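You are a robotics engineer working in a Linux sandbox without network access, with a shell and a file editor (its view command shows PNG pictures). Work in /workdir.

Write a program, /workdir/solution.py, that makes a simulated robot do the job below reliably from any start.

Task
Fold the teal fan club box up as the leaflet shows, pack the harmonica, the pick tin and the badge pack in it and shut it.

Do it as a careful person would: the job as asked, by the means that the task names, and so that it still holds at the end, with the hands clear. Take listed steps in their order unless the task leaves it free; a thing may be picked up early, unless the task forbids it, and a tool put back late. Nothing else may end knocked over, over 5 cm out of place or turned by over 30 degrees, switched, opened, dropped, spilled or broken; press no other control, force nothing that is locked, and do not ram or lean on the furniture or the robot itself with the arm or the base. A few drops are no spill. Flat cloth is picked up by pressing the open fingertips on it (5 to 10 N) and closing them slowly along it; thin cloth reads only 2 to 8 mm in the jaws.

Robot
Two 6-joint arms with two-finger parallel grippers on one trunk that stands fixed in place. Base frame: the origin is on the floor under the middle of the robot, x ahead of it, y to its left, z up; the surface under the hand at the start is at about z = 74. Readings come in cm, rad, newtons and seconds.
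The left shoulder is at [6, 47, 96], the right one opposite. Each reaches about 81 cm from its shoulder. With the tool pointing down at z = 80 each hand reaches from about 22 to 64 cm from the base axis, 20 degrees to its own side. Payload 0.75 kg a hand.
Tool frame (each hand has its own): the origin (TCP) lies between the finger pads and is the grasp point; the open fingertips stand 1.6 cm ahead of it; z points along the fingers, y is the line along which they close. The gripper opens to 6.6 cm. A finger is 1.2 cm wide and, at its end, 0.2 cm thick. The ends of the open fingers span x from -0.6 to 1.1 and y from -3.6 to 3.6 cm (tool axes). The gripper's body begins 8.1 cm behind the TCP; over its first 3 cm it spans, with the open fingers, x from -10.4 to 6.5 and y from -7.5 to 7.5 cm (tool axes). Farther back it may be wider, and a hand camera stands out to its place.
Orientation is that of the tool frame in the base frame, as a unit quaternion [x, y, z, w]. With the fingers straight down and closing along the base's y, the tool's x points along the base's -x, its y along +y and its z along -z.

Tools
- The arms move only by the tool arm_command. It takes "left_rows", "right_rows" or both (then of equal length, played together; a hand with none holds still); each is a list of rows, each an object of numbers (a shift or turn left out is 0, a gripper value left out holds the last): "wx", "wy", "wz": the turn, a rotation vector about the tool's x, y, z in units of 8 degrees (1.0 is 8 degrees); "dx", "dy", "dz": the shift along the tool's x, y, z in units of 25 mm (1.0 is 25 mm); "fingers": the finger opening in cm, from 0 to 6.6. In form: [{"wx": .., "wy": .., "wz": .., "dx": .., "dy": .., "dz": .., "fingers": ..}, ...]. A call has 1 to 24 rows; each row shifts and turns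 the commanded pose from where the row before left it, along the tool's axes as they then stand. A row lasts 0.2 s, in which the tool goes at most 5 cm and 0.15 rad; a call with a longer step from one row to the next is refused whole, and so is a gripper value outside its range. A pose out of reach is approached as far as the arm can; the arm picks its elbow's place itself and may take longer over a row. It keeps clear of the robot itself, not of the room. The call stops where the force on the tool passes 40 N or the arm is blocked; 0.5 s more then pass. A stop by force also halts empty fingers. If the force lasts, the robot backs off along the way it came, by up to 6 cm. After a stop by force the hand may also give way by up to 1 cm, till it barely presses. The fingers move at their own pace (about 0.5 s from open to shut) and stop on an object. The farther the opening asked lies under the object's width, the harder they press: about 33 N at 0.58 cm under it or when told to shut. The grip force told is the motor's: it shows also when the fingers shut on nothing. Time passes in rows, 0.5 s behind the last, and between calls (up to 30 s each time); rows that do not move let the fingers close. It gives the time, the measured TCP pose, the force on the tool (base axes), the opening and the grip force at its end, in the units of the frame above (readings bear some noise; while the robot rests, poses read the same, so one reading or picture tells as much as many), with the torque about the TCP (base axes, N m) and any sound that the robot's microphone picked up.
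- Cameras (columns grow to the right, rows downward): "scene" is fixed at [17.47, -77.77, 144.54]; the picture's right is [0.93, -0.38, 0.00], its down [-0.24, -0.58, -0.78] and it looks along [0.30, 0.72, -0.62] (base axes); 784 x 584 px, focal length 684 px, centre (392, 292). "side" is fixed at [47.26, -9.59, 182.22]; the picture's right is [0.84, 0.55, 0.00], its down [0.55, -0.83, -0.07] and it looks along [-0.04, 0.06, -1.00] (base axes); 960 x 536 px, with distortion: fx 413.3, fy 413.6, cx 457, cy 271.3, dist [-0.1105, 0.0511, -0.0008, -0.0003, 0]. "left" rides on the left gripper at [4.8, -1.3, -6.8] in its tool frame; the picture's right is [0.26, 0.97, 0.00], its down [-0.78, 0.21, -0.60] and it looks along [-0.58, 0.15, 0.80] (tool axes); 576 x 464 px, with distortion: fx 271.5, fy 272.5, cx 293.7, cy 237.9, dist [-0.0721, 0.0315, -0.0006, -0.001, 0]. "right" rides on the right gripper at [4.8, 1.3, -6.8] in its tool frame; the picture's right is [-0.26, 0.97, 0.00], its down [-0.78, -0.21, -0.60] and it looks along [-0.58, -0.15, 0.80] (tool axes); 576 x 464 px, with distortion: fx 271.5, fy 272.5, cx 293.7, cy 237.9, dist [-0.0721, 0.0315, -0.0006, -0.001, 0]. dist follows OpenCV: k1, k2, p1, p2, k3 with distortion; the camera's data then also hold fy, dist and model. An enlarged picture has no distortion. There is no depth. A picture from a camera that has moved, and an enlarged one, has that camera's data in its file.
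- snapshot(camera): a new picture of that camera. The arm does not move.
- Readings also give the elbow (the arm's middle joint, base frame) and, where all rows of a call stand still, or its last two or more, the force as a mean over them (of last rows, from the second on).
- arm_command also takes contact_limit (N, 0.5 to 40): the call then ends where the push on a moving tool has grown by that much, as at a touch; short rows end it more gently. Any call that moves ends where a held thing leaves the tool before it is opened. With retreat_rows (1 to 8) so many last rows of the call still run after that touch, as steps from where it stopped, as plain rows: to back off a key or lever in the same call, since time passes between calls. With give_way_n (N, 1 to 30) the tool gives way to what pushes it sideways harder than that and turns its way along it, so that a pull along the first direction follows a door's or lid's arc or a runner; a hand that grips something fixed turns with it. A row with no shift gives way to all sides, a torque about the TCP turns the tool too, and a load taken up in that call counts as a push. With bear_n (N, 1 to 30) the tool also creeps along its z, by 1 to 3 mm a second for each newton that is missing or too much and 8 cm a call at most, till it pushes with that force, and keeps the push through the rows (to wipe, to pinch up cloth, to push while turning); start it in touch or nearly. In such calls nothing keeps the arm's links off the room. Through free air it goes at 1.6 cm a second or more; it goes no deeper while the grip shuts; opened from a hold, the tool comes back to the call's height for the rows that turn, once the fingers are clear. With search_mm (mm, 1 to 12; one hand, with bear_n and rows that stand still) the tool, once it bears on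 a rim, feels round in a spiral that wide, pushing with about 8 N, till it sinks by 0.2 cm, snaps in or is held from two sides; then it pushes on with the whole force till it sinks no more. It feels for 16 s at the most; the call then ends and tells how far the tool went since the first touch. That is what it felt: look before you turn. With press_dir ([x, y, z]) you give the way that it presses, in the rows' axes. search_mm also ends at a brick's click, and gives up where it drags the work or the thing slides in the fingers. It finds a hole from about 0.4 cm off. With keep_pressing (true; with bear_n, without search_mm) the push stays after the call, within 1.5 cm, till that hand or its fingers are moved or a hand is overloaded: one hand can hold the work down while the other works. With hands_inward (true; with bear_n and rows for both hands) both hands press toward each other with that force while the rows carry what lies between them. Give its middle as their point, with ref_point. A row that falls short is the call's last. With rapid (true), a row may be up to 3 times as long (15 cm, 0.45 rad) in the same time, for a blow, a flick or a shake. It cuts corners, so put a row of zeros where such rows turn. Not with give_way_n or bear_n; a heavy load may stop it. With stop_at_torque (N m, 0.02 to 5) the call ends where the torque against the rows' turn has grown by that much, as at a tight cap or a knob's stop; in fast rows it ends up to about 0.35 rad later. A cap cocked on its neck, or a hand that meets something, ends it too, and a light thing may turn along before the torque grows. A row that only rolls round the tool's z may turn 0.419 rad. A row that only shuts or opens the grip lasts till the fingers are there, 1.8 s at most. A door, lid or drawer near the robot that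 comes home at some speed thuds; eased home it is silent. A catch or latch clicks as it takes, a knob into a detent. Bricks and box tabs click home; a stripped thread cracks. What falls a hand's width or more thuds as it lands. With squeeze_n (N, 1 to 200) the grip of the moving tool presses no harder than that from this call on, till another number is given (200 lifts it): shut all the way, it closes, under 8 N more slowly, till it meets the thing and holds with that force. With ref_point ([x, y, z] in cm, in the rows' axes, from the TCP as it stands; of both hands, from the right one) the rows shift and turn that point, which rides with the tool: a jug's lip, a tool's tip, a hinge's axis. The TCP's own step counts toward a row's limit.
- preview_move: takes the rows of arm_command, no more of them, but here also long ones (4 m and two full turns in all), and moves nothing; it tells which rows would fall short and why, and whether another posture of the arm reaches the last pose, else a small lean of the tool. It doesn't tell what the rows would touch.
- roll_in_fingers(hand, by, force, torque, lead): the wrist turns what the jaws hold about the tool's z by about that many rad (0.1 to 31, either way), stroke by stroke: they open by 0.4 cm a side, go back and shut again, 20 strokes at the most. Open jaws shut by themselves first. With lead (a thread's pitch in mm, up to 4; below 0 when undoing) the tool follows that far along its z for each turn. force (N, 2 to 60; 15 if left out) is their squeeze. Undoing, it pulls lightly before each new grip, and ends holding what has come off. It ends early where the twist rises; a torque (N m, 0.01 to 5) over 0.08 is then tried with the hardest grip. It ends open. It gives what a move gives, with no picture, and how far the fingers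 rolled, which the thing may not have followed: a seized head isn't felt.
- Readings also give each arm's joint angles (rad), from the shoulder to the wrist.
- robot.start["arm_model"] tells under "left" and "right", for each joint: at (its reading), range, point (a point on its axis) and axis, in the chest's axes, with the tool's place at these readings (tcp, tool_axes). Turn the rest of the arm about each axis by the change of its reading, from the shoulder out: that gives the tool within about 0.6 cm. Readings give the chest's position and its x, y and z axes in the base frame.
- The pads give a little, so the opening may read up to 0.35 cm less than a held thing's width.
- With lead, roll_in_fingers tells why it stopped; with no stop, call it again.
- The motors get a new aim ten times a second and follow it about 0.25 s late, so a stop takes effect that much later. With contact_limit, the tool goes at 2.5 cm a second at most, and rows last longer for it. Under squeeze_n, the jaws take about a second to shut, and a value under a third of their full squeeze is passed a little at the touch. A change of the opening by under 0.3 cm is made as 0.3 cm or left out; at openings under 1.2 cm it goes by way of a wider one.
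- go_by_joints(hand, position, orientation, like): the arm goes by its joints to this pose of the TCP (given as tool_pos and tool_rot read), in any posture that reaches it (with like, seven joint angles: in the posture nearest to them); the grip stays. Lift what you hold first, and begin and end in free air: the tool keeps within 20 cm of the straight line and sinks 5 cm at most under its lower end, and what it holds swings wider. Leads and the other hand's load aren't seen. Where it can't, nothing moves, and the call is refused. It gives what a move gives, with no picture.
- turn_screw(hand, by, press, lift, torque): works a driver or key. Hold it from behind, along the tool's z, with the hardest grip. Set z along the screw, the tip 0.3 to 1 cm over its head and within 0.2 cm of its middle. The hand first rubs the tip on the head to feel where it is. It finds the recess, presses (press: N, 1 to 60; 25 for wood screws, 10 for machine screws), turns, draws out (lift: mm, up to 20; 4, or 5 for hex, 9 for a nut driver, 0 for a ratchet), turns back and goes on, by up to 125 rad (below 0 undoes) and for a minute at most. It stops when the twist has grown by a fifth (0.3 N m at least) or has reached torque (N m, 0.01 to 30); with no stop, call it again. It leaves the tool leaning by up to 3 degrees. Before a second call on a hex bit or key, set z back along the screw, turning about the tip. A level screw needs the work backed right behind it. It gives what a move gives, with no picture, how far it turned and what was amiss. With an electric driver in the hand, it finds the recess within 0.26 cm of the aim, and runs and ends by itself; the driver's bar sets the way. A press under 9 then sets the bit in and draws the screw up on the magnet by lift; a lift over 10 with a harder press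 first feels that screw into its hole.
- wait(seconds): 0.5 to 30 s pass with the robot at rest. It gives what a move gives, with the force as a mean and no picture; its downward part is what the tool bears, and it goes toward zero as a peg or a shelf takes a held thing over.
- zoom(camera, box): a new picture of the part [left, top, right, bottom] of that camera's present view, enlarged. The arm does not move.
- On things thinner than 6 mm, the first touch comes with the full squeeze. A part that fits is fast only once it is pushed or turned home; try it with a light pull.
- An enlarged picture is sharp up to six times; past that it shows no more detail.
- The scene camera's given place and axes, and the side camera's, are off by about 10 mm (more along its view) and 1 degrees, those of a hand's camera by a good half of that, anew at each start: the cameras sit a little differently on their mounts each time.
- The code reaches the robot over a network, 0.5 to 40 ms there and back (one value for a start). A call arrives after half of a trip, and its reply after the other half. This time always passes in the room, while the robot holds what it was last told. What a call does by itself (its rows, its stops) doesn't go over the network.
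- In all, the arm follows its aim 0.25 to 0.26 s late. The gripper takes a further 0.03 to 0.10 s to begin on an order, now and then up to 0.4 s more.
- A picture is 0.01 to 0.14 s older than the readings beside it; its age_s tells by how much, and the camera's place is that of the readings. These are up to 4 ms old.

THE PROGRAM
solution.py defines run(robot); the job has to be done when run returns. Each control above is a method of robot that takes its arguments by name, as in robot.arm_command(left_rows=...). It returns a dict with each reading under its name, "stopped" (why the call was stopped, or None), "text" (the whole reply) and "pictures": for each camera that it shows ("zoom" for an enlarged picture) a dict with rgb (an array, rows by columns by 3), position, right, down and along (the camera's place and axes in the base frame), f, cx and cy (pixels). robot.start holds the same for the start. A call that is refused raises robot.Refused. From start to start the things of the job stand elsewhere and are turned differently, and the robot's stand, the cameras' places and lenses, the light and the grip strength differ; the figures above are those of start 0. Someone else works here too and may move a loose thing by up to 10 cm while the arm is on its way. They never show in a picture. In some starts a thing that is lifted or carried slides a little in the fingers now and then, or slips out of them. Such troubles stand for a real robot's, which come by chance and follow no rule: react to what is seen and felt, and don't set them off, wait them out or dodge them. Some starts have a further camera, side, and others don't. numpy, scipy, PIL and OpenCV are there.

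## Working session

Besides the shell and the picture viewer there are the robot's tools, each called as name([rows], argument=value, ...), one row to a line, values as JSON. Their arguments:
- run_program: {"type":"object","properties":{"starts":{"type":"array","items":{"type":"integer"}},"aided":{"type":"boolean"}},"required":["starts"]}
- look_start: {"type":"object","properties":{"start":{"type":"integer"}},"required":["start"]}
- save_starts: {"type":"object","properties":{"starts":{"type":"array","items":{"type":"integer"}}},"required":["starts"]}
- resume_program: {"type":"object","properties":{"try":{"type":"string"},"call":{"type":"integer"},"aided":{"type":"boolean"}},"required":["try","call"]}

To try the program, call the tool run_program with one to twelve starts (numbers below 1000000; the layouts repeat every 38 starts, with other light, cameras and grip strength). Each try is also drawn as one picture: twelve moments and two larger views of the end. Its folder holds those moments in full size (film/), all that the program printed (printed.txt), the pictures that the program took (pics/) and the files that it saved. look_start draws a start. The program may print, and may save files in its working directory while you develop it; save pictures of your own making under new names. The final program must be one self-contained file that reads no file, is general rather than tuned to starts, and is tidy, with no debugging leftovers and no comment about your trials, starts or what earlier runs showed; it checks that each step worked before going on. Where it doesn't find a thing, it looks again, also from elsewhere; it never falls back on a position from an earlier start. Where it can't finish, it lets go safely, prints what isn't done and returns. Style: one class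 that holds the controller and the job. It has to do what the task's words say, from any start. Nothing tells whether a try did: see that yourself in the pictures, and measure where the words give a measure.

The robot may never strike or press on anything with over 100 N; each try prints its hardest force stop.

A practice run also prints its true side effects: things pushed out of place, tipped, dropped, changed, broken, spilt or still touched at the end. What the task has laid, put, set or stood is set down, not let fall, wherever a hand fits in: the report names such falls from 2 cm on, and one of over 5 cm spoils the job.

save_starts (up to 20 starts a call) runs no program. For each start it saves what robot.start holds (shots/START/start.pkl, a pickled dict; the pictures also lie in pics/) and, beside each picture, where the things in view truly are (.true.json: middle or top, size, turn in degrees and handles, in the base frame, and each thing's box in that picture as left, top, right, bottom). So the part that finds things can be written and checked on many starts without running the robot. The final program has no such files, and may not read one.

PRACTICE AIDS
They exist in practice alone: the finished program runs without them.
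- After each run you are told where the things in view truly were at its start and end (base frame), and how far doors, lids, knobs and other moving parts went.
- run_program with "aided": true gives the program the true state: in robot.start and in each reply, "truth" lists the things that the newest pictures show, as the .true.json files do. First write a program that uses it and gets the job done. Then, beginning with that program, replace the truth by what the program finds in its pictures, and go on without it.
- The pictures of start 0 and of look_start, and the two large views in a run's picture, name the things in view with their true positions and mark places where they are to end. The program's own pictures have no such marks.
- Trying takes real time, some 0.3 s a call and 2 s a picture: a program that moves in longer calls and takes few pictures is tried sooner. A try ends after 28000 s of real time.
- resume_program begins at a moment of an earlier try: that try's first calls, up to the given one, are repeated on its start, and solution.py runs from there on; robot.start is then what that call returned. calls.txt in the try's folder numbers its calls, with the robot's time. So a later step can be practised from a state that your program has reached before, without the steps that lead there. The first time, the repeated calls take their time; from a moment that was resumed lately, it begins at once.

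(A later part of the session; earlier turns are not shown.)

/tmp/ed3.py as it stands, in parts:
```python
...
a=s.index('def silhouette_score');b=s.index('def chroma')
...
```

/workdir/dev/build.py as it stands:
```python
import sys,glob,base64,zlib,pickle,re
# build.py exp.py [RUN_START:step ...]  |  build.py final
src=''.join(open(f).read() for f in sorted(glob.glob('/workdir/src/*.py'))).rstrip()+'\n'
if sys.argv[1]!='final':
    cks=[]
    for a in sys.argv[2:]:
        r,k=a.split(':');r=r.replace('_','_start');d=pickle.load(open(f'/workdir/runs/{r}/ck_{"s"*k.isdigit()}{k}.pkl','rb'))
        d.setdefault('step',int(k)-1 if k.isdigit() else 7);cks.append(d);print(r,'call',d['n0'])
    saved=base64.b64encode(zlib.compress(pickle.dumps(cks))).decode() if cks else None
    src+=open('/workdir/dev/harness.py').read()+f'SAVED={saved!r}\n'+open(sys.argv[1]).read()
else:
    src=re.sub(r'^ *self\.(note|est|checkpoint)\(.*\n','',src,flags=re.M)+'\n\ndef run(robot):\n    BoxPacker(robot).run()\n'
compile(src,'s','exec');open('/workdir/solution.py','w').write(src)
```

```bash
cd /workdir && sed -n 1,500p src/c_job.py
```

```text
    # ------------------------------------------------------------ looking

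    def look(self, camera):
        """Correct the estimate by a picture; where that is unclear, the scene camera has to bear the estimate out."""
        picture, before = self.snap(camera), self.state[:2].copy()
        if not self.correct(picture):
            if not self.correct(self.snap("scene"), search=False) or np.linalg.norm(self.state[:2] - before) > 1.5:
                raise Hitch("the box is not as expected")
        return picture

    def tip(self, hand, side=0):
        """Box-frame place of the fingertip on that side of the tool, or of the point between both."""
        return carry(inverse(self.box()) @ self.tool(hand), (0.25, side * self.width(hand) / 2, TIP))

    def clear_height(self, start, end):
        """The height at which a TCP passes over the card from one place to another."""
        own = self.frames()[EDGE_PANEL]
        card = np.einsum("nij,nj->ni", own[:, :3, :3], EDGE_PLACE) + own[:, :3, 3]
        gaps = np.linalg.norm(card[:, None, :2] - np.linspace(start, end, 12)[:, :2], axis=2).min(1)
        return np.max(card[gaps < 7, 2] + 2.2, initial=TABLE + 9) + TIP

    def hop(self, hand, pose, fingers=None):
        """Go to a pose by way of a height that is clear of the box."""
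        way = [self.tool(hand), pose.copy()]
        height = self.clear_height(way[0][:3, 3], pose[:3, 3])
        if np.linalg.norm(way[0][:2, 3] - pose[:2, 3]) < 1 and abs(rotvec(way[0][:3, :3] @ pose[:3, :3].T)).max() < 0.1:
            way = []
        else:
            self.learnt[hand] = np.zeros((2, 6))
        for point in way:
            point[2, 3] = max(point[2, 3], height)
        self.move(hand, way + [pose], fingers=fingers, rest=1)

    def park(self, hand):
        sign = 1 if hand == "left" else -1
        home, high = frame(attitude((0, 0), -20 * sign), (30, 32 * sign, 100)), self.tool(hand)
        if np.linalg.norm(high[:3, 3] - home[:3, 3]) > 3:
            high[2, 3] = max(high[2, 3], TABLE + 16, self.clear_height(high[:3, 3], home[:3, 3]))
            self.move(hand, [high, home])
            self.synchronise(hand)

    def inspect(self, hand, spot, spin, lean=(0, 0), height=11):
        self.hop(hand, self.place((*spot, height), lean, spin), OPEN)
        return self.look(hand)

    def measure(self, hand, names, views):
        """Look from one view (spot, spin, lean, height) after another till these folds have been seen."""
        for spot, spin, lean, height in views:
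            if self.reaches(hand, self.place((*spot, height), lean, spin)):
                self.inspect(hand, spot, spin, lean, height)
                if max(map(self.doubt, names), default=0) < 4:
                    return True
        return False

    def reaching_lean(self, hand, spot):
        """The lean with which a hand reaches a spot of the box."""
        away = (carry(self.box(), (*spot, 0)) - self.arms[hand]["points"][0])[:2] @ self.box()[:2, :2]
        return unit(away) * np.clip(2 * (np.linalg.norm(away) - 47), 0, 28)

    def survey(self, panel, names):
        """See a panel from several sides, with either hand, till these folds have been seen."""
        middle = carry(self.frames()[NAMES.index(panel)], (*PANELS[panel][3].mean(0), 0))
        height, middle = self.clear_height(middle, middle) - TABLE + 1, carry(inverse(self.box()), middle)[:2]
        for hand, other in (HANDS[::-1], HANDS):
            self.park(other)
            spots = [(middle + 2 * polar(spin), spin) for spin in (-90, 90, 0, 180, 45, -45)]
            if self.measure(hand, names, [(spot, spin, self.reaching_lean(hand, spot), height) for spot, spin in spots]):
                return True
        return False

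    def overlook(self):
        """A picture of the right camera from high above the box."""
        view = frame(attitude((-10, 0), 0), (np.clip(self.state[0] - 6, 30, 40), np.clip(self.state[1], -30, -8), 103))
        self.move("right", [view], fingers=OPEN, rest=2)
        return self.snap("right")

    def study(self, hand, views):
        """Learn an arm's errors by seeing the box from several postures."""
        x, y = self.state[:2]
        for ahead, aside, z, lean, spin in views:
            pose = frame(attitude(lean, spin), (np.clip(x + ahead, 30, 42), y + aside, z))
            if self.reaches(hand, pose):
                self.move(hand, [pose], fingers=OPEN, rest=2)
                self.look(hand)
        self.sight_fingers(self.snap(hand))

    def find_blank(self):
        pictures = [self.label(name, self.robot.start["pictures"][name]) for name in self.fixed_cameras + list(HANDS)]
        self.locate_box(pictures, 40, 84)
        for picture in pictures:
            self.correct(picture)
        for hand in HANDS:
            self.synchronise(hand)

    def study_right(self):
        self.park("left")
        self.study("right", [(-6, -6, 88, (0, 0), 0), (-6, 4, 86, (15, 15), -60), (-4, -12, 84, (25, -10), 40),
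                             (-8, -2, 84, (-10, 20), 110), (-4, -14, 88, (0, 0), 170), (-8, 6, 83, (0, 30), 60)])
        pictures = self.snap("right"), self.label("scene", self.robot.start["pictures"]["scene"])
        self.edge = min(34, *(table_edge(seen, self.camera(seen), self.wood[seen["camera"]]) for seen in pictures))
        self.note(f"edge {self.edge}")

    def study_left(self):
        self.bring(40, -21)
        self.park("right")
        self.study("left", [(-8, 22, 90, (5, -10), -50), (-4, 20, 87, (25, -20), 20), (-8, 18, 86, (0, -35), -100),
                            (-8, 20, 88, (15, -15), -170), (-8, 16, 85, (30, -25), -50)])
        self.park("left")

    # ------------------------------------------------------------ holding and moving the box

    def bear_on(self, hand, pose, press):
        """Come down onto the card with the tool at pose, and bear on it."""
        self.move(hand, [frame(origin=0.6 * Z) @ pose], pace=1.5, rest=1)
        self.settle(hand, 0.15)
        self.pin(hand, pose, press)

    def hold_down(self, hand, spot, lean, spin):
        """Pin the box to the table with the shut fingers, as hard as the force limit safely allows."""
        if not self.holding[hand]:
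            self.hop(hand, self.place((*spot, 6), lean, spin), 0)
            self.look(hand)
            self.bear_on(hand, self.place((*spot, 0.25), lean, spin), 10)
            pose, press = self.holding[hand]
            self.pin(hand, pose, press + np.clip(27 - self.load(hand), -5, 12))

    def lift_off(self, hand, height=8):
        pose = self.tool(hand)
        self.move(hand, [frame(origin=0.6 * Z) @ pose], pace=0.5)
        self.move(hand, [frame(origin=height * Z) @ pose])

    def draw_back(self, hand, length=8):
        self.move(hand, [self.tool(hand) @ frame(origin=-length * Z)], 1.5)

    def slide(self, goal):
        """Press the open right fingertips on the floor and slide the blank near a place."""
        for attempt in range(6):
            lean = self.reaching_lean("right", (0, -4))
            self.inspect("right", (0, -4), 90, lean, 7)
            start, way = self.state[BOX].copy(), goal - self.state[:2]
            self.note("slide")
            if np.linalg.norm(way) < 2 + attempt / 2:
                return
            hold = self.place((0, -4, 0.15), lean, 90)
            self.bear_on("right", hold, 8)
            landed = self.tool("right")[:2, 3]
            shares = np.linspace(0, 1, 9)[1:, None] ** (1, 0.6 if way[1] < 0 else 1.6)
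            self.move("right", [frame(origin=(*share * way, 0)) @ hold for share in shares], 1.0,
                      press=8, push=6 * unit(way) @ self.box()[:2, :2], rest=1, may_stop=True)
            self.state[:2] = start[:2] + self.tool("right")[:2, 3] - landed
            self.note("slid")
            self.loosen_box(1.2, 5)
            self.lift_off("right", 4)
        raise Hitch("the blank could not be slid into reach")

    def panel(self, name, angles):
        """A panel's frame within the box frame, with some fold angles changed."""
        state = self.state.copy()
        for crease, angle in angles.items():
            state[3 + CREASES.index(crease)] = angle
        return inverse(self.box()) @ self.frames(state)[NAMES.index(name)]

    def on_panel(self, name, angles, point, spin):
        """The pose in which the jaws lie along a panel, the fingertips at a point of the flat blank."""
        upright = rot(PANELS[name][2], -90) @ attitude((0, 0), spin)
        return self.box() @ self.panel(name, angles) @ frame(upright, (*point, 0)) @ frame(origin=(-0.25, 0, -TIP))

    def on_side(self, name, beyond=0):
        """The right hand's pose on a standing side; once the front wall is locked, that is quite upright."""
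        return self.on_panel(name, {name: (90.5 if self.clicks else 87) + beyond}, (SIGN[name] * 10.5, -0.5), 90)

    def pinch_side(self, name, squeeze):
        """From just above a standing side, take it between the right jaws.  Gives the pose in the box frame."""
        hold = self.on_side(name)
        self.move("right", [hold], 1.5, rest=1)
        self.settle("right")
        self.grip("right", 0, 6, squeeze_n=squeeze)
        return inverse(self.box()) @ hold

    def view_side(self, name):
        self.hop("right", frame(origin=6 * Z) @ self.on_side(name), OPEN)
        self.look("right")

    def steer(self, goal, name):
        """Pinch a standing side with the right hand and bring the box to a place."""
        for attempt in range(6):
            self.view_side(name)
            start = self.state[BOX].copy()
            if (abs(goal - start) < np.multiply((0.8, 0.8, 2.5), 1 + attempt / 3)).all():
                return
            hold = self.pinch_side(name, 25)
            shares = np.linspace(0, 1, 9)[1:, None] ** (1, 0.6 if goal[1] < start[1] else 1.6, 1)
            self.move("right", [self.box(start + share * (goal - start)) @ hold for share in shares], 1.0, rest=2)
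            self.settle("right", 0.2)
            self.note("steered")
            self.state[BOX] = goal
            self.loosen_box(0.8, 3)
            self.grip("right", 4)
            self.lift_off("right", 5)
        raise Hitch("the box could not be brought into reach")

    def bring(self, x, y):
        """Bring the box to a place where the hands can work on it; once a side stands, square to the robot."""
        x = max(x, self.edge + 4.5)
        if (abs((x, y, 0) - self.state[BOX]) < (1.3, 1.3, 4)).all():
            return
        for hand in HANDS:
            if self.holding[hand]:
                self.lift_off(hand, 9)
        self.park("left")
        standing = [name for name in SIDES if self.fold(name) > 55]
        if standing:
            self.steer(np.array([x, y, 0]), standing[0])
        else:
            self.slide(np.array([x, y]))

    # ------------------------------------------------------------ folding with one hand

    def astride(self, spot, out, spin, roll, width):
        """The pose with the inner fingertip on a spot; a positive roll lifts the finger that lies towards out."""
        inner = -np.sign(polar(spin + 90) @ out)
        part = (0.25, inner * (width / 2 + 0.25 * (roll > 0)), TIP)
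        return self.place((*(spot - 0.25 * (roll > 0) * out), self.ground - 0.004 * max(roll, 0)), roll * out, spin, part)

    def inner_tip(self, out, spin):
        return self.tip("right", -np.sign(polar(spin + 90) @ out))

    def land_astride(self, spot, out, spin, tilt, opening, aside=0):
        """Set one right fingertip on the card and the other beyond the panel that is to be folded."""
        def above(height):
            return frame(origin=height * Z) @ self.astride(spot + aside * out, out, spin, tilt, opening)

        self.ground = 0.15
        self.hop("right", above(4 + 2 * aside), opening)
        self.look("right")
        if aside:
            self.move("right", [above(2.5)], 1.5)
        self.bear_on("right", self.astride(spot, out, spin, tilt, opening), 10)
        self.ground = np.clip(self.inner_tip(out, spin)[2], -0.4, 0.5)

    def bear_astride(self, spot, out, spin, roll, width, pace, fingers=None, inward=4, **options):
        """Move astride while the inner fingertip pins the card, and keep the push well under the force limit."""
        arrived = self.move("right", [self.astride(spot, out, spin, roll, width)], pace, fingers, 1,
                            press=10, push=-inward * out, firm=True, may_stop=True, **options)
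        self.ground += np.clip((self.load("right") - 21) / 45, -0.15, 0.25) if arrived else 0.2

    def pinch_and_roll(self, out, spin, span, angle, most, limit):
        """Shut the jaws on a panel's edge, roll about the inner fingertip and let go.  Gives the angle reached."""
        opening, squeeze = (span - 0.5) * (angle < 4), 6 if angle < 25 else 12
        self.grip("right", opening, 7, squeeze_n=squeeze)
        self.note("closed")
        spot, width = self.inner_tip(out, spin)[:2], self.width("right")
        if self.squeeze("right") < 2 or width < 0.12:
            return None
        angle = 82 if width < 1 else max(angle + 6, np.degrees(np.arccos(min(1, width / span))))
        roll = np.clip(limit - angle, 5, most)
        inward = 12 if out[0] > 0 else 4  # a roll that takes the shoulder back thrusts the fingers outward
        self.bear_astride(spot, out, spin, 0, width, 0.8, inward=inward)
        self.grip("right", opening, 2, squeeze_n=squeeze + 3)
        self.bear_astride(spot, out, spin, roll, width, 0.8, inward=inward)
        self.note("rolled")
        if self.squeeze("right") < 2 or self.width("right") < 0.12:
            angle = None
        spot, width = self.inner_tip(out, spin)[:2] + 0.25 * out, self.width("right")
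        wide = min(OPEN, max(width + 1, span * polar(springback((angle or 0) + roll))[0] + 1.5))
        self.move("right", [self.astride(spot, out, spin, roll / 2, width)], 1.2, press=8, may_stop=True)
        self.move("right", [self.astride(spot, out, spin, max(0, roll / 2 - 4), wide), self.astride(spot, out, spin, 0, wide)],
                  1.2, wide, press=8, may_stop=True)
        return angle and angle + roll

    def let_go_and_see(self, name, angle, spread, crease, out, spin):
        """Find the box, which the fingers drag along, by the scene camera; then measure the fold from near by."""
        self.loosen_box(1.2, 3)
        self.expect(name, angle, spread)
        self.lift_off("right")
        self.synchronise("right")
        self.correct(self.snap("scene"), search=False)
        self.loosen_box(0.7, 1.5)
        across, beyond = np.degrees(np.arctan2(out[1], out[0])), crease + 4 * out
        views = [(crease - 4 * out, spin, (0, 0), 11), (beyond, across, self.reaching_lean("right", beyond), 10)]
        self.measure("right", [name], views[::1 if angle > 45 else -1] + [(crease - 7 * out, spin, 15 * out, 11)])
        self.note("seen " + name)
        self.est()

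    def ratchet(self, name, crease, out, spin, span, goal, inset, station):
        """With the right hand alone, work a panel up off the table till it rests at about goal degrees or more."""
        for tilt in (-2.2, -2.8, -1.7, -2.2, -3.4, -2.2, -1.2, -2.8, -2.2, -4):
            if self.doubt(name) < 4 and self.fold(name) > goal - 4:
                return
            if np.linalg.norm(self.state[:2] - station) > 4 or carry(self.box(), (*crease, 0))[0] < self.edge + 2:
                self.bring(*station)
            angle = self.fold(name)
            self.land_astride(crease - inset * out, out, spin, tilt * (angle < 4), min(OPEN, span + inset + 0.5))
            for most in (24, 48, 48, 48, 48)[int(angle >= 4):]:
                reached = self.pinch_and_roll(out, spin, span, angle, most, goal / 0.6 + 30)
                angle = springback(reached) if reached else angle
                if not reached or angle >= goal or self.tool("right")[0, 3] < self.edge:
                    break
            self.grip("right", OPEN)
            self.let_go_and_see(name, angle, 14 if reached else 24, crease, out, spin)
        raise Hitch(f"the {name} panel could not be raised")

    def crimp(self, name, crease, out, span, least):
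        """With one fingertip pinning the card, bend a standing panel right over with the other, and hold it there."""
        spot, aside = crease - 0.88 * span * out, 0.25 * span
        self.land_astride(spot, out, 90, 0, OPEN, aside)
        for roll, opening in ((6, 1.42 * span), (12, 1.28 * span), (30, 1.28 * span)):
            self.bear_astride(spot, out, 90, roll, min(OPEN, opening), 0.6, min(OPEN, opening), squeeze_n=12)
        self.note("leant")
        for opening in np.linspace(1.16 * span, least, 8):
            self.bear_astride(spot, out, 90, 30, opening, 0.3, opening, squeeze_n=12)
            self.note("crimp", "right", opening < least + 0.1)
            if self.squeeze("right") > 5 and opening < 0.75 * span:
                break
        self.dwell()
        self.ground += 0.3
        for opening in (4.5, OPEN):
            self.move("right", [self.astride(spot, out, 90, 12 * (OPEN - opening), opening)], 0.8, opening, may_stop=True)
        self.let_go_and_see(name, 78, 7, crease, out, 90)

    def stand_up(self, name, crease, span, station):
        """Fold a side or a wing till it stays nearly upright."""
        out = np.sign(crease) * (1, 0)
        station = max(station[0], self.edge + 4 - crease[0]), station[1]  # a finger on card that overhangs would tip it
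        for tries, good in enumerate((82, 82, 79, 77, 75) if name in SIDES else (87, 87, 86, 85, 84)):
            if self.doubt(name) < 4 and self.fold(name) > good:
                return
            self.bring(*station)
            self.ratchet(name, crease, out, 90, span, 56, 1.1, station)
            self.crimp(name, crease, out, span, (0.47 if name in SIDES else 0.43) * span - 0.25 * min(tries, 2))
        raise Hitch(f"the {name} panel does not stay upright")

    def raise_sides(self, names=SIDES):
        """The side that is the easier to reach comes first; by it the box is then turned square."""
        for name in names[::1 if self.state[2] > 12 else -1]:
            x = 40 if name == "near" else 36 + 0.12 * max(0, -self.state[2])
            self.stand_up(name, np.array([8.15 * SIGN[name], 0]), 5.0, (x, -21.5))

    def raise_wing(self, side):
        self.stand_up(side + " wing", np.array([7.82 * SIGN[side], -21.5]), 4.05, (40.5, -11))

    def crease_inner_wall(self):
        self.bring(40, -21)
        self.ratchet("inner", np.array([0.5, 14.32]), Y[:2], 0, 4.78, 48, 0.3, (40, -21))

    def crease_flap(self):
        self.bring(40.5, -11)
        self.ratchet("flap", np.array([0, -29.8]), -Y[:2], 0, 4.15, 55, 1.1, (40.5, -11))

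    def straighten(self, name):
        """Pinch a side and bring it back upright."""
        self.view_side(name)
        self.pinch_side(name, 15)
        self.move("right", [self.on_side(name, 12)], 0.8, rest=2)
        self.grip("right", 3)
        self.lift_off("right", 7)
        self.note("straight")
        self.loosen_box(0.4, 1.5)
        self.expect(name, 81, 4)

    # ------------------------------------------------------------ folding with both hands

    def touching(self, panel, point, depth, lean, spin, finger=0, opening=0):
        """The pose in which the last depth cm of a finger (0: both, shut) touch a panel's outer face, the tip over point."""
        normal = attitude(lean, spin).T @ panel[:3, 2]
        corners = np.array([(a * (0.5 + 0.37 * t), b, -t) for t in (0, depth) for a in (-1, 1)
                            for b in (np.multiply((0.1 * t, 0.2 + 0.44 * t), finger) if finger else
                                      np.multiply((-1, 1), 0.2 + 0.44 * t))])
        return self.place(carry(panel, (*point, -HALF - (corners @ normal).max())), lean, spin,
                          (0.25, finger * opening / 2, TIP))

    def fold_ear(self, side, end):
        """Push an ear round with one fingertip, low down so that its side stays upright."""
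        name, sign, way, opening = f"{side} {end} ear", SIGN[side], SIGN[end], 3.4
        if end == "back":
            hand, tries, rest = "right", (141, 146, 150), 60
            views = [((sign * 5, -5), -90, (0, 12), 11), ((sign * 2, -3), -90, (10 * sign, 12), 11)]
        else:
            hand, tries, rest = "left", (143, 147, 151), 52
            views = [((sign * 5, 13), 20, (15, -28), 11), ((sign * 3, 15), 90, (15, -28), 11)]

        def at(angle):
            stretch = np.interp(angle, (35, 85), (0, 1)) * (name == "far front ear")
            return self.touching(self.panel(name, {name: angle}), (sign * (9.0 + stretch), way * 12.7), 2.5,
                                 (15 * stretch, -34 * way), -90 * way + sign * way * np.clip(angle - 100, 0, 33), sign * way, opening)

        for last in tries:
            first = self.fold(name)
            aside = 1.8 * self.box()[:3, :3] @ (polar(first) * (sign, way) @ [X, Y])
            self.hop(hand, frame(origin=8 * Z + aside) @ at(first), opening)
            self.look(hand)
            self.move(hand, [frame(origin=5 * Z + aside) @ at(first)], 1.5, rest=1)
            self.settle(hand, 0.2)
            self.move(hand, [frame(origin=aside) @ at(first)], 1.5, rest=1)
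            self.move(hand, [at(angle) for angle in np.linspace(first, last, 13)], 1.0, rest=1)
            self.dwell()
            self.note("pushed", hand)
            self.move(hand, [at(angle) for angle in np.linspace(last, 45, 5)[1:]], 1.5)
            self.lift_off(hand, 7)
            self.loosen_box(0.3, 1.5)
            self.expect(name, 55, 20)
            self.expect(side, self.fold(side), 3)
            seen = self.measure(hand, [name], views)
            self.note("ear", hand)
            self.est()
            if seen and self.fold(name) > rest:
                return
        raise Hitch(f"the {name} does not stay folded in")

    def fold_ears(self, end):
        """One hand pins the box while the other folds both ears at one end."""
        if end == "back":
            self.raise_sides([name for name in SIDES if self.fold(name) < 60])
            self.bring(39, -20)
            self.hop("right", self.place((0, -10, 14), (0, 10), -90))
            self.hold_down("left", (0, 11.2), (12, -30), 0)
        else:
            self.bring(35.5, -20)
            self.hold_down("right", (0, -4), (0, 20), -90)
        for side in SIDES:
            if self.doubt(f"{side} {end} ear") > 4 or self.fold(f"{side} {end} ear") < 70:
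                self.fold_ear(side, end)
        self.lift_off("left" if end == "back" else "right", 9)
        self.park("left")

    def jaw(self, v, w, lean, opening, side):
        """The left hand's pose, jaws across the front wall, with the inner (side -1) or outer fingertip at v, w."""
        return self.place((0, v, w), (0, -lean), 0, (0.25, side * opening / 2, TIP))

    def raise_front(self):
        """Take the inner wall by its faces and lift the front wall with it, then push that upright from behind."""
        def on_arc(front):
            return (8.66, 0) + 5.66 * polar(front) + 2.8 * polar(54)

        self.bring(35.5, -20)
        self.hold_down("right", (0, -3), (0, 25), -90)
        self.hop("left", self.jaw(*on_arc(0) + 8 * polar(54), 36, 0, 0), OPEN)
        self.look("left")
        self.move("left", [self.jaw(*on_arc(0), 36, 0, 0)], 1.2, 5.4, 1)
        self.grip("left", 0, 6, squeeze_n=14)
        self.note("pinched", "left")
        self.move("left", [self.jaw(*on_arc(front), 36, 0, 0) for front in range(10, 61, 10)], 0.8, rest=1)
        self.note("lifted", "left")
        arc = [self.jaw(*(8.66, 0) + 4.0 * polar(angle), 36, OPEN, 1) for angle in range(15, 106, 10)]
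        self.grip("left", 3, 1)
        self.move("left", [self.jaw(v, w, 36, OPEN, 1) for v, w in ((17.5, 4), (17, 1.4), (14.5, 0.8))], 1.2, OPEN)
        self.move("left", arc, 1.0, rest=1)
        self.note("up", "left")
        self.move("left", arc[:1:-1] + [self.jaw(*(8.66, 0) + 16 * polar(42), 36, OPEN, 1)], 1.5)
        self.lift_off("right", 4)
        self.expect("front", 45, 12)
        self.expect("inner", self.fold("inner"), 10)
        self.expect("top", 2, 2)
        for side in SIDES:
            self.expect(side, self.fold(side) - 4, 6)
            self.expect(side + " front ear", 82, 4)
        seen = self.measure("left", ["front", "inner"], [((-3, 19), 0, (15, -25), 11), ((3, 19), 90, (10, -25), 11)])
        self.note("raised", "left")
        self.est()
        if not seen or self.fold("front") < 30:
            raise Hitch("the front wall does not stay up")

    def roll_inner_wall(self):
        """Roll the inner wall over the ears with one left fingertip, while the other stays behind the front wall."""
        def spot(top, inner):
            return carry(self.panel("inner", {"front": 90, "top": top, "inner": inner}), (0, 18.1, -HALF))[1:]

        def jaw(tip, lean, opening):
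            return self.place((-3.6, *tip), (0, -lean), 0, (0.25, -opening / 2, TIP))

        self.hold_down("right", (4.2, -2.5), (0, 20), -90)
        self.hop("left", jaw((17, 11), 42, 4.2), 4.2)
        self.look("left")
        self.est()
        self.move("left", [jaw((15.5, 7), 42, 4.2)], 1.0, rest=1)
        self.settle("left", 0.15)
        rise = np.interp(self.fold("top") + self.fold("inner"), (30, 90), (1.2, 0))
        sweep = (9.5, 6.7 + rise / 2), (7.6, 6.5 + rise), (6.2, 6.1 + rise), (5.7, 5.7 + rise / 2)
        self.move("left", [jaw(tip, 42, 4.2) for tip in sweep], 0.6, rest=1)
        self.note("over", "left")
        for angles in ((8, 88), (11, 100), (11, 116), (22, 120), (35, 120), (47, 121), (56, 121)):
            tip = spot(*angles)
            span = (9.2, 1.4) - tip
            lean, opening = np.clip(np.degrees(np.arctan2(-span[1], span[0])), 0, 42), min(5.3, np.linalg.norm(span))
            self.move("left", [jaw(tip, lean, opening)], 0.6, opening, 2, 3, squeeze_n=200, may_stop=True)
            self.note(f"roll {angles} over {self.tip('left', -1)[2] - tip[1]:.2f}", "left", angles in ((8, 88), (11, 100), (35, 120)))
            if self.tip("left", -1)[2] > tip[1] + 1.7:
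                raise Hitch("the inner wall came to lie on the ears")
        self.move("left", [jaw((7.75, 1.5), 0, 1.2)], 0.6, 1.2, 2, may_stop=True)
        self.expect_front(89.5, 52, 122, 2)
        self.loosen_box(0.2, 0.6)

    def expect_front(self, front, top, inner, spread):
        for name, angle in (("front", front), ("top", top), ("inner", inner)):
            self.expect(name, angle, spread)
        for side in SIDES:
            self.expect(side, 88.5 if front > 85 else 83, min(spread, 4))
            self.expect(side + " front ear", 89.6 if front > 85 else 83, min(spread, 4))
```

```bash
cd /workdir && sed -n 500,980p src/c_job.py
```

```text
    def press_tabs(self, pinch, v, push):
        """Bear on the top of the front wall with the right hand, and thrust the pinched walls down with the left."""
        def ridge(w):
            return self.place((6.8, v, w), (-19, 13), -90)

        def stroke(depth, press):
            self.move("left", [pinch @ frame(origin=depth * Z)], 0.3, rest=2, press=press, may_stop=True)
            self.note(f"stroke {depth}", "left")

        self.move("right", [self.place((7, 3, 8), (-19, 13), -90)], fingers=OPEN, rest=2)
        self.look("right")
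        self.grip("right", 0)
        for w in (7, 6.2):
            self.move("right", [ridge(w)], 1.5, rest=1)
        self.settle("right")
        for press in (3, 12, 20):
            self.move("right", [ridge(5.1)], 0.5, rest=2, press=press, push=(0, -press / 5), may_stop=True)
            self.note(f"press {press}")
        if self.tip("right")[2] < 4.4:
            return
        self.dwell()
        for depth, press in ((1.0, push), (-0.3, 0), (1.2, push + 2)):
            if not self.clicks:
                stroke(depth, press)
        if not self.clicks:
            self.move("right", [ridge(5.1)], 0.5, rest=2, press=35, push=(0, -5), may_stop=True)
            self.note("shove")
        if self.clicks:
            self.grip("left", 3)
            self.move("right", [ridge(5.0)], 0.5, rest=2, press=20, push=(0, -4), may_stop=True)
            self.dwell()
            self.draw_back("left", 6)
            self.note("seated")

    def lock_front(self):
        """Roll the inner wall in, pinch it against the ears, and press its tabs into their slots."""
        if self.clicks:
            return
        self.bring(35, -11.5)
        for side in SIDES:
            self.straighten(side)
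        self.checkpoint("straight")
        try:
            self.roll_inner_wall()
            pinch = self.place((-3.4, 8.35, 2.7), (33, 0), 0)
            self.move("left", [pinch], 0.6, rest=2, may_stop=True)
            self.lift_off("right", 7)
            for v, squeeze, push in ((8.12, 8, 12), (7.85, 6, 13), (8.4, 10, 14), (8.1, 14, 15)):
                self.grip("left", 0, 4, squeeze_n=squeeze)
                self.pin("left", pinch, 4)
                self.note("pinched", "left")
                self.press_tabs(pinch, v, push)
                if self.clicks:
                    break
                self.draw_back("right", 3)
        finally:
            self.expect_front(*((89.5, 92, 87.5, 1.5) if self.clicks else (51, 38, 67, 4.5)))
            self.loosen_box(0.6, 1.5)
        self.withdraw()
        self.note("locked")
        if not self.clicks:
            raise Hitch("the tabs did not click into their slots")

    def raise_back(self):
        """Take the flap by its faces and swing the lid and the back wall up with it."""
        def at(back):
            flap = np.interp(back, (0, 50, 88), (first, 66, 30))
            return self.on_panel("flap", {"back": back, "lid": back / 11, "flap": flap}, (-2, -31.8), 0)

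        self.bring(35, -10)
        self.park("right")
        self.hold_down("left", (0, 0), (5, -20), 0)
        first = self.fold("flap")
        self.hop("right", at(0) @ frame(origin=-5 * Z), 4.5)
        self.look("right")
        first = self.fold("flap")
        self.move("right", [at(0)], 1.5, rest=1)
        self.settle("right")
        self.grip("right", 0, 6, squeeze_n=14)
        self.note("took")
        self.move("right", [at(back) for back in np.linspace(0, 88, 13)[1:]], 1.2, rest=1)
        self.note("up")
        self.dwell()
        self.note("lifted")
        self.move("right", [at(back) for back in np.linspace(88, 50, 5)[1:]], 1.5, rest=1)
        self.note("lowered")
        self.grip("right", 5)
        self.draw_back("right", 6)
        self.note("let go")
        self.expect("back", 33, 7)
        self.expect("lid", 15, 7)
        self.expect("flap", first - 3, 3)
        for side in SIDES:
            self.expect(side + " back ear", self.fold(side + " back ear"), 3)
        self.lift_off("left", 10)
        self.note("left off")
        seen = self.survey("lid", ["back", "lid"])
        self.note("back")
        self.est()
        if not seen or self.fold("back") + self.fold("lid") < 25:
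            raise Hitch("the lid does not stay up")

    def on_lid(self, back, lid, reach=7.5):
        """The pose in which the right fingertips hold the lid at these angles, so far from its crease."""
        lean = np.interp(back + lid, (50, 110, 160), (30, 20, 15))
        return self.touching(self.panel("lid", {"back": back, "lid": lid}), (0, -13.66 - reach), 1.8, (0, lean), -90)

    def in_front(self, v, w):
        """The pose in which the left hand reaches a point from in front of the box."""
        return self.place((0, v, w), (0, -42), 0)

    def expect_sprung(self):
        """A lid that has been swung over and is let go stands about upright."""
        for name, angle, spread in (("back", 51, 6), ("lid", 50, 6), ("flap", 64, 13)):
            self.expect(name, angle, spread)

    def lid_way(self):
        """The poses in which the right hand pushes the back wall upright and the lid over."""
        back, lid = self.fold("back"), self.fold("lid")
        if back + lid > 75:  # pushed at its end, a lid that is bent already would fold on and set its wings on the ears
            way = [self.place((0, v, w), (0, 35), -90) for v, w in ((-22, 4), (-13, 4), (-9.3, 4), (-9.3, 5.4))]
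            return way + [self.on_lid(90, 52, reach) for reach in (2, 7.5)]
        start = frame(origin=-2.5 * self.box()[:3, 1]) @ self.on_lid(back, lid, 14.3)
        return [start] + [self.on_lid(*np.maximum(angles, (back, lid)), reach) for *angles, reach in (
            (0, 0, 14.3), (50, 20, 14.3), (65, 25, 14.3), (80, 28, 14), (88, 31, 11), (90, 40, 8), (90, 47, 7.5))]

    def swing_lid(self):
        """Swing the lid over with the right hand, while the left bears on the front wall till the wings enter."""
        self.hop("left", self.in_front(12, 10), OPEN)
        self.look("left")
        self.move("left", [self.in_front(11, 7), self.in_front(7, 6.4)], 1.5, 0)
        self.bear_on("left", self.in_front(7, 5.0), 17)
        self.note("ridge", "left")
        start, *way = self.lid_way()
        self.hop("right", start, OPEN)
        self.expect_sprung()
        for pose in way:
            self.move("right", [pose], 1.2, rest=1)
            self.note("swing")
        self.note("lid 40")
        self.move("left", [self.in_front(v, w) for v, w in ((7.4, 6.1), (10.5, 5.8), (9.2, 3))], 1.0)

    def bend_flap(self, first):
        """With the lid half open, catch the flap's edge on the back of the left fingers and bend it further."""
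        def under_edge(flap):
            return carry(self.panel("flap", {"back": 90, "lid": 54, "flap": flap}), (0, -33.95, -HALF))[1:] - (0.9, 1.2)

        way = [under_edge(flap) for flap in np.linspace(min(first, 60), 112, 7)]
        self.move("right", [self.on_lid(90, 54)], 0.6, rest=1)
        self.note("lid 54")
        self.move("left", [self.in_front(*point) for point in [(12.5, 4), (12.5, way[0][1])] + way[:4]], 0.8, rest=1)
        self.note("half", "left")
        self.move("left", [self.in_front(*point) for point in way[4:]], 0.8, rest=1)
        self.note("bent", "left")
        self.dwell()
        self.move("left", [self.in_front(8, 9.3), self.in_front(12, 7.8)], 1.0)
        self.note("free", "left")

    def tuck_flap(self):
        """Push the flap in with the left fingertips while the right hand lowers it behind the front wall."""
        self.move("right", [self.on_lid(90, angle) for angle in (60, 67)], 0.6, rest=1)
        self.note("lid 67")
        self.move("left", [self.in_front(v, w) for v, w in ((8.8, 7.8), (7.5, 7.2), (6.2, 7))], 0.8, rest=1)
        self.note("tucked", "left")
        for lid, v, w in ((72, 6.3, 7), (76, 6.6, 6.8), (80, 7, 6.6)):
            poses = {"left": self.in_front(v, w), "right": self.on_lid(90, lid)}
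            if not self.play({hand: self.rows_for(hand, [poses[hand]], 0.4) for hand in HANDS}):
                raise Hitch("the hands were stopped")
            self.note(f"lid {lid}", "left")
        jammed = self.lag("right")[2] < -0.8
        self.note("lid 80")
        self.move("left", [self.in_front(12, 7)], 1.0)
        self.move("right", [self.on_lid(90, 81)], 0.4, rest=1)
        self.note("lid 81")
        if jammed or self.lag("right")[2] < -0.6:
            raise Hitch("the flap did not get behind the front wall")

    def is_shut(self):
        """From high above, see that no card stands out round the box and that its lid lies level."""
        def teal_within(margin):
            corners = list(itertools.product((-8.3 - margin, 8.3 + margin), (-8.8 - margin, 8.8 + margin), (0, 5.3)))
            return covered(teal, project(picture, self.camera(picture), carry(self.box(), corners))).sum()

        for name in ("back", "flap", "near wing", "far wing"):
            self.expect(name, 90, 1)
        self.expect("lid", 89, 4)
        self.loosen_box(0.8, 2)
        picture = self.overlook()
        teal = tealness(picture["smooth"]) > 0.12
        fits = self.correct(picture)
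        self.note(f"shut? {fits} lid {self.fold('lid'):.1f} {self.doubt('lid'):.1f} out {teal_within(5) / max(1, teal_within(1)):.3f}")
        return fits and self.fold("lid") > 84 and teal_within(5) < 1.03 * teal_within(1)

    def shut(self):
        if self.fold("back") + self.fold("lid") < 75:
            self.bring(35, -10)
        for spread in (6, 15):
            for name in ("back", "lid"):
                self.expect(name, self.fold(name), spread)
            if self.survey("lid", ["back", "lid", "flap"]):
                break
        self.note("lid seen")
        self.est()
        flap = self.fold("flap")
        self.swing_lid()
        self.bend_flap(flap)
        self.tuck_flap()
        for press in (0, 4, 8):
            self.move("right", [self.on_lid(90, 90)], 0.5, rest=1, press=press, push=(0, 2))
            self.note(f"press {press}")
            if self.lag("right")[2] > -0.45:
                break
        self.dwell()
        self.lift_off("right", 20)
        self.park("left")
        self.note("shut")
        if not self.is_shut():
            self.expect_sprung()
            raise Hitch("the lid does not stay shut")

    # ------------------------------------------------------------ the gifts

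    def spot_gift(self, name, picture, near=None):
        """Fit a gift to a picture of the left camera, anywhere below it or within 3 cm of a place."""
        pose, wood = self.camera(picture), self.wood["left"]
        if near is None:
            evidence = np.maximum(0, gift_evidence(name, from_above(picture, pose, TABLE + 2.2), wood))
            yaws, top = np.arange(0, 180, 10), gift_corners(name, np.zeros(4))[None, :4]
            below = (np.linalg.norm(MAP_XY - pose[:2, 3], axis=2) < 1.3 * (pose[2, 3] - TABLE)) & (MAP_XY[..., 0] > STAND[0])
            masks = [silhouette(top, -Z, yaw) for yaw in yaws]
            scores = np.array([silhouette_score(evidence, mask, mask) for mask in masks]) * below
            best, row, column = np.unravel_index(scores.argmax(), scores.shape)
            near = *MAP_XY[row, column], TABLE + BOARD / 2, yaws[best]
        evidence = gift_evidence(name, picture["smooth"], wood)

        def pixels(place, scale=1):
            corners = gift_corners(name, place)
            return project(picture, pose, corners + (scale - 1) * (corners - corners.mean(0)))

        def score(place):
            return covered(evidence, pixels(place)).sum() if -0.3 < place[2] - TABLE < BOARD + 0.3 else -np.inf

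        sight = near[:3] - pose[:3, 3]
        place = climb(score, near, [(1, 0, 0, 0), (0, 1, 0, 0), (*sight / sight[2], 0), (0, 0, 0, 12)])
        own, around = (covered(evidence, pixels(place, scale)) > 0 for scale in (1, 1.5))
        if in_view(picture, pixels(place)).sum() < 6 or own.mean() < 0.5 or around.sum() > 1.3 * own.sum():
            return None
        return place if covered(is_ground(picture["smooth"], wood), pixels(place, 1.5)).mean() > 0.17 else None

    def slid_by(self, name, picture):
        """How far along its length the gift in the left hand lies off the middle of the fingers."""
        evidence, camera = gift_evidence(name, picture["smooth"], self.wood["left"]), self.camera(picture)
        held = self.tool("left") @ inverse(self.gift_grasp(name, np.zeros(4), 0))

        def score(offset):
            pose = held @ about(Z, rot(Y, offset[3])) @ frame(origin=offset[:3])
            return covered(evidence, project(picture, camera, carry(pose, gift_corners(name, np.zeros(4))))).sum()

        return climb(score, np.zeros(4), np.diag((1, 0.1, 0.4, 8)))[0]

    def find_gift(self, name):
        """Look for a gift from above, from one place after another, till two views agree on it."""
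        def seen_from(x, y, spin, near=None):
            pose = frame(attitude((-12, -18 * (y < 5)), spin), (np.clip(x, 30, 44), np.clip(y, -2, 42), 98))
            if not self.reaches("left", pose):
                return None
            self.hop("left", pose, OPEN)
            return self.spot_gift(name, self.snap("left"), near)

        last = [self.gifts[name][:2] - (8, 0)] if name in self.gifts else []
        spots = last + [(36, 22), (30, -2), (42, 12), (42, 34), (30, 12), (30, 36), (38, -2), (44, 22)]
        for spot, spin in itertools.product(spots, (0, -60)):
            first = seen_from(*spot, spin)
            for turned in () if first is None else (-25, 25):
                place = seen_from(first[0] - 8, first[1], turned, first)
                if place is not None:
                    self.gifts[name] = place
                    return place
        raise Hitch(f"the {name} was not found")

    def gift_grasp(self, name, place, tilt):
        """The left hand's pose on a gift that rests at place on one of its long edges, tilted by tilt."""
        rise = GIFTS[name][0][1] / 2 * abs(polar(tilt)[1])
        return (frame(rot(Z, place[3]) @ rot(X, tilt), place[:3] + rise * Z) @ frame(rot(Y, 16) @ DOWN, 0.55 * Z)
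                @ frame(origin=(-0.25, 0, -TIP)))

    def choose_grasp(self, name, place):
        """The way round (added to its yaw) and the least tilt with which the left hand reaches a gift."""
        def stretch(turned):
            wrist = carry(self.gift_grasp(name, place + (0, 0, 0, turned), 0), (0, 0, -20))
            return abs(np.linalg.norm(wrist - self.arms["left"]["points"][1]) - 40)

        for tilt in (0, 8, -8, 16, -16, 24, -24, 32, -32):
            for turned in sorted((0, 180), key=stretch):
                grasp = self.gift_grasp(name, place + (0, 0, 0, turned), tilt)
                if all(self.reaches("left", frame(origin=height * Z) @ grasp) for height in (0, 9.2)):
                    return turned, tilt
        raise Hitch(f"the {name} is out of reach")

    def holds_gift(self):
        return self.squeeze("left") > 3 and self.width("left") > 1.3

    def hover(self, name):
        """Come to rest with the open left fingers just over a gift, following it if it is moved meanwhile."""
        place, heights = self.gifts[name], []
        for _ in range(10):
            if not heights:
                place = self.find_gift(name) if place is None else place
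                turned, tilt = self.choose_grasp(name, place)
                by_the_walls = abs(carry(inverse(self.box()), place[:3])[:2]).max() < 13
                place, heights = place + (0, 0, 0, turned), [8, 5.5] if by_the_walls else [8, 4.5, 2.7]
            place[2] = TABLE + BOARD
            self.hop("left", frame(origin=heights[0] * Z) @ self.gift_grasp(name, place, tilt), OPEN)
            if len(heights) == 1:
                self.settle("left", 0.15)
            aimed, place = place, self.spot_gift(name, self.snap("left"), place)
            self.note(f"{name} at {place}", "left")
            if place is None:
                heights = []
            elif len(heights) > 1:
                heights.pop(0)
            elif np.linalg.norm((place - aimed)[:2]) < 0.5:
                return place, tilt
        raise Hitch(f"the {name} does not lie still")

    def fetch(self, name):
        """Feel for what a gift lies on, take it across its width with the left hand and lift it over the walls."""
        def at(underside):
            return self.gift_grasp(name, np.array([*place[:2], underside, place[3]]), tilt)

        place, tilt = self.hover(name)
        self.grip("left", min(OPEN, GIFTS[name][0][1] + 1.3), 2)
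        self.move("left", [at(TABLE + BOARD + 2)], 0.8, rest=1)
        for underside in TABLE + np.array([1.7, 0.7, 0, -0.6, -1.1]):
            self.move("left", [at(underside)], 0.6, rest=1)
            if self.lag("left")[2] < -0.45 and self.load("left") > 6:
                break
        underside -= self.lag("left")[2] - 0.45
        self.note(f"felt {underside:.2f}", "left")
        if underside > TABLE + BOARD + 0.7:
            raise Hitch(f"the fingers did not get down beside the {name}")
        self.move("left", [at(underside)], 0.6, rest=1)
        self.grip("left", 0, 6, squeeze_n=22)
        self.note("gripped", "left")
        if not self.holds_gift():
            raise Hitch(f"the {name} was not gripped")
        self.fetched_at = at(underside)
        self.learnt["left"] = np.zeros((2, 6))
        self.move("left", [at(underside + 2)], 0.6)
        self.move("left", [at(TABLE + 10)], 1.5)

    def slot(self, name):
        u, v, yaw = GIFTS[name][1]
        return np.array([*carry(self.box(), (u, v, HALF)), self.state[2] + yaw])

    def packed(self, name, place):
        """Whether a gift lies in the box, clear of the wings, the flap and the places of the gifts still to come."""
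        def outline(gift, where):
            return carry(inverse(self.box()), gift_corners(gift, where))[:4, :2].astype("f4")

        own, later = outline(name, place), list(GIFTS)[list(GIFTS).index(name) + 1:]
        in_the_way = any(cv2.intersectConvexConvex(own, outline(other, self.slot(other)))[0] > 0 for other in later)
        return (own > (-7.6, -8.4)).all() and (own < (7.6, 7.2)).all() and not in_the_way

    def check_packed(self, name):
        for spot, spin, lean in (((-2, 1.5), 90, (8, -20)), ((-1, 2), 0, (0, -25)), ((0, 4), -90, (10, -12))):
            if self.reaches("left", self.place((*spot, 14), lean, spin)):
                place = self.spot_gift(name, self.inspect("left", spot, spin, lean, 14), self.slot(name))
                self.note(f"{name} lies at {place}", "left")
                if place is not None and self.packed(name, place):
                    return
        raise Hitch(f"the {name} does not lie in its place")

    def pack(self, name):
        """Carry a gift into its place in the box, set it down and see that it lies there."""
        def above(height, slid=0):
            place = self.slot(name) - (*slid * polar(self.slot(name)[3]), 0, 0)
            return frame(origin=height * Z) @ self.gift_grasp(name, place, GIFTS[name][2])

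        self.bring(35, -10)
        self.park("right")
        if self.packed(name, self.find_gift(name)):
            return
        self.fetch(name)
        self.move("left", [above(10)], 2.0, rest=1)
        self.gifts[name] = self.slot(name)
        self.look("left")
        self.move("left", [above(6.5)], rest=1)
        slid = np.clip(self.slid_by(name, self.snap("left")), -2.5, 2.5)
        self.move("left", [above(6, slid)], rest=1)
        self.settle("left", 0.15)
        self.note(f"over {slid:.2f}", "left")
        self.move("left", [above(-0.15, slid)], 0.8, rest=1, may_stop=True)
        self.note("down", "left")
        if not self.holds_gift():
            raise Hitch(f"the {name} slipped out of the fingers")
        if self.tool("left")[2, 3] > above(2.6)[2, 3]:
            raise Hitch(f"the {name} did not get down into the box")
        self.fetched_at = None
        self.grip("left", min(OPEN, self.width("left") + 0.9), 4)
        self.draw_back("left", 8)
        self.loosen_box(0.3, 1)
        self.check_packed(name)

    # ------------------------------------------------------------ the job

    def withdraw(self):
        """Let go safely and take both hands clear, the upper one first."""
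        if self.fetched_at is not None and self.holds_gift():
            pose, self.fetched_at = self.fetched_at, None
            self.hop("left", pose)
        self.fetched_at = None
        for hand in sorted(HANDS, key=lambda hand: -self.tool(hand)[2, 3]):
            if 0.1 < self.width(hand) < 6.4:  # empty fingers stay shut, or they could wedge themselves in a corner
                self.grip(hand, min(OPEN, max(4.5, self.width(hand) + 1)))
            if self.tool(hand)[2, 3] < TABLE + 25.5:
                self.draw_back(hand, 7)
            self.synchronise(hand)
            self.park(hand)

    def recover(self, creases):
        """Withdraw, find the box again and measure anew the folds that were being worked on."""
        self.withdraw()
        for name in creases:
            self.expect(name, self.fold(name), 26 if name in SIDES else 18)
        pictures = [self.overlook()] + [self.snap(name) for name in self.fixed_cameras]
        self.locate_box(pictures, 18, 45)
        for picture in pictures[::-1]:
            self.correct(picture, search=False)
        self.survey("floor", [])
        for name in creases:
            if self.doubt(name) > 4:
                self.survey(SEARCHED_WITH.get(name, name), [name])
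        self.note("recovered")
        self.est()

    def plan(self):
        """The steps: what each is called, what does it, its arguments, and the creases that it works on."""
        yield "see the blank", self.study_right, (), []
        yield "fold up the sides", self.raise_sides, (), SIDES
        yield "see the box with the left hand", self.study_left, (), []
        yield "crease the inner wall", self.crease_inner_wall, (), ["inner"]
        for end in ("back", "front"):
            yield f"fold in the {end} ears", self.fold_ears, (end,), [*SIDES, *(f"{side} {end} ear" for side in SIDES)]
        yield "raise the front wall", self.raise_front, (), ["front", "inner"]
        yield "lock the front wall", self.lock_front, (), ["front", "inner"]
        yield "fold the flap", self.crease_flap, (), ["flap"]
        for side in ("far", "near"):
            yield f"fold the {side} wing", self.raise_wing, (side,), [side + " wing"]
        yield "raise the back wall", self.raise_back, (), ["back", "lid"]
        for name in GIFTS:
            yield f"pack the {name}", self.pack, (name,), []
        yield "shut the lid", self.shut, (), []

    def attempt(self, title, step, arguments, creases):
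        for tries in range(5):
            try:
                if tries:
                    self.recover(creases)
                return step(*arguments)
            except (Hitch, self.robot.Refused) as hitch:
                print(f"{title}: {hitch}")
                self.note("hitch")
        raise Trouble

    def run(self):
        steps = list(self.plan())
        try:
            self.find_blank()
            while steps:
                self.attempt(*steps[0])
                steps.pop(0)
        except (Trouble, self.robot.Refused):
            print("Not done:", "; ".join(step[0] for step in steps))
        try:
            self.withdraw()
        except (Trouble, self.robot.Refused) as trouble:
            print("The hands could not be parked:", trouble)
```

```bash
cd /workdir && python3 dev/build.py final && wc solution.py && (python3 -m pyflakes solution.py 2>&1 | head; true) && grep -n "note\|checkpoint\|self.est\|truth\|open(" solution.py; tail -12 solution.py; awk 'length>130' solution.py | wc -l; python3 - <<'E'
import ast,re
src=open('/workdir/solution.py').read()
t=ast.parse(src)
names=[n.name for n in ast.walk(t) if isinstance(n,ast.FunctionDef)]
for n in set(names):
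    if len(re.findall(r'\b'+n+r'\b',src))<2: print('unused def',n)
for n in t.body:
    if isinstance(n,ast.Assign):
        for x in ast.walk(n.targets[0]):
            if isinstance(x,ast.Name) and len(re.findall(r'\b'+x.id+r'\b',src))<2: print('unused const',x.id)
for f in ast.walk(t):
    if isinstance(f,ast.FunctionDef):
        st={x.id for x in ast.walk(f) if isinstance(x,ast.Name) and isinstance(x.ctx,ast.Store)}|{a.arg for a in f.args.args}
        ld={x.id for x in ast.walk(f) if isinstance(x,ast.Name) and isinstance(x.ctx,ast.Load)}
        if st-ld-{'_','self'}: print(f.name,st-ld-{'_','self'})
E
```

```text
 1835 11034 93716 solution.py
python3.13: No module named pyflakes
554:        """A stop makes both arms hold where they are: take note, and let a hand that pins the box bear on again."""
                self.attempt(*steps[0])
                steps.pop(0)
        except (Trouble, self.robot.Refused):
            print("Not done:", "; ".join(step[0] for step in steps))
        try:
            self.withdraw()
        except (Trouble, self.robot.Refused) as trouble:
            print("The hands could not be parked:", trouble)


def run(robot):
    BoxPacker(robot).run()
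1
unused def __init__
locate_box {'score'}
```

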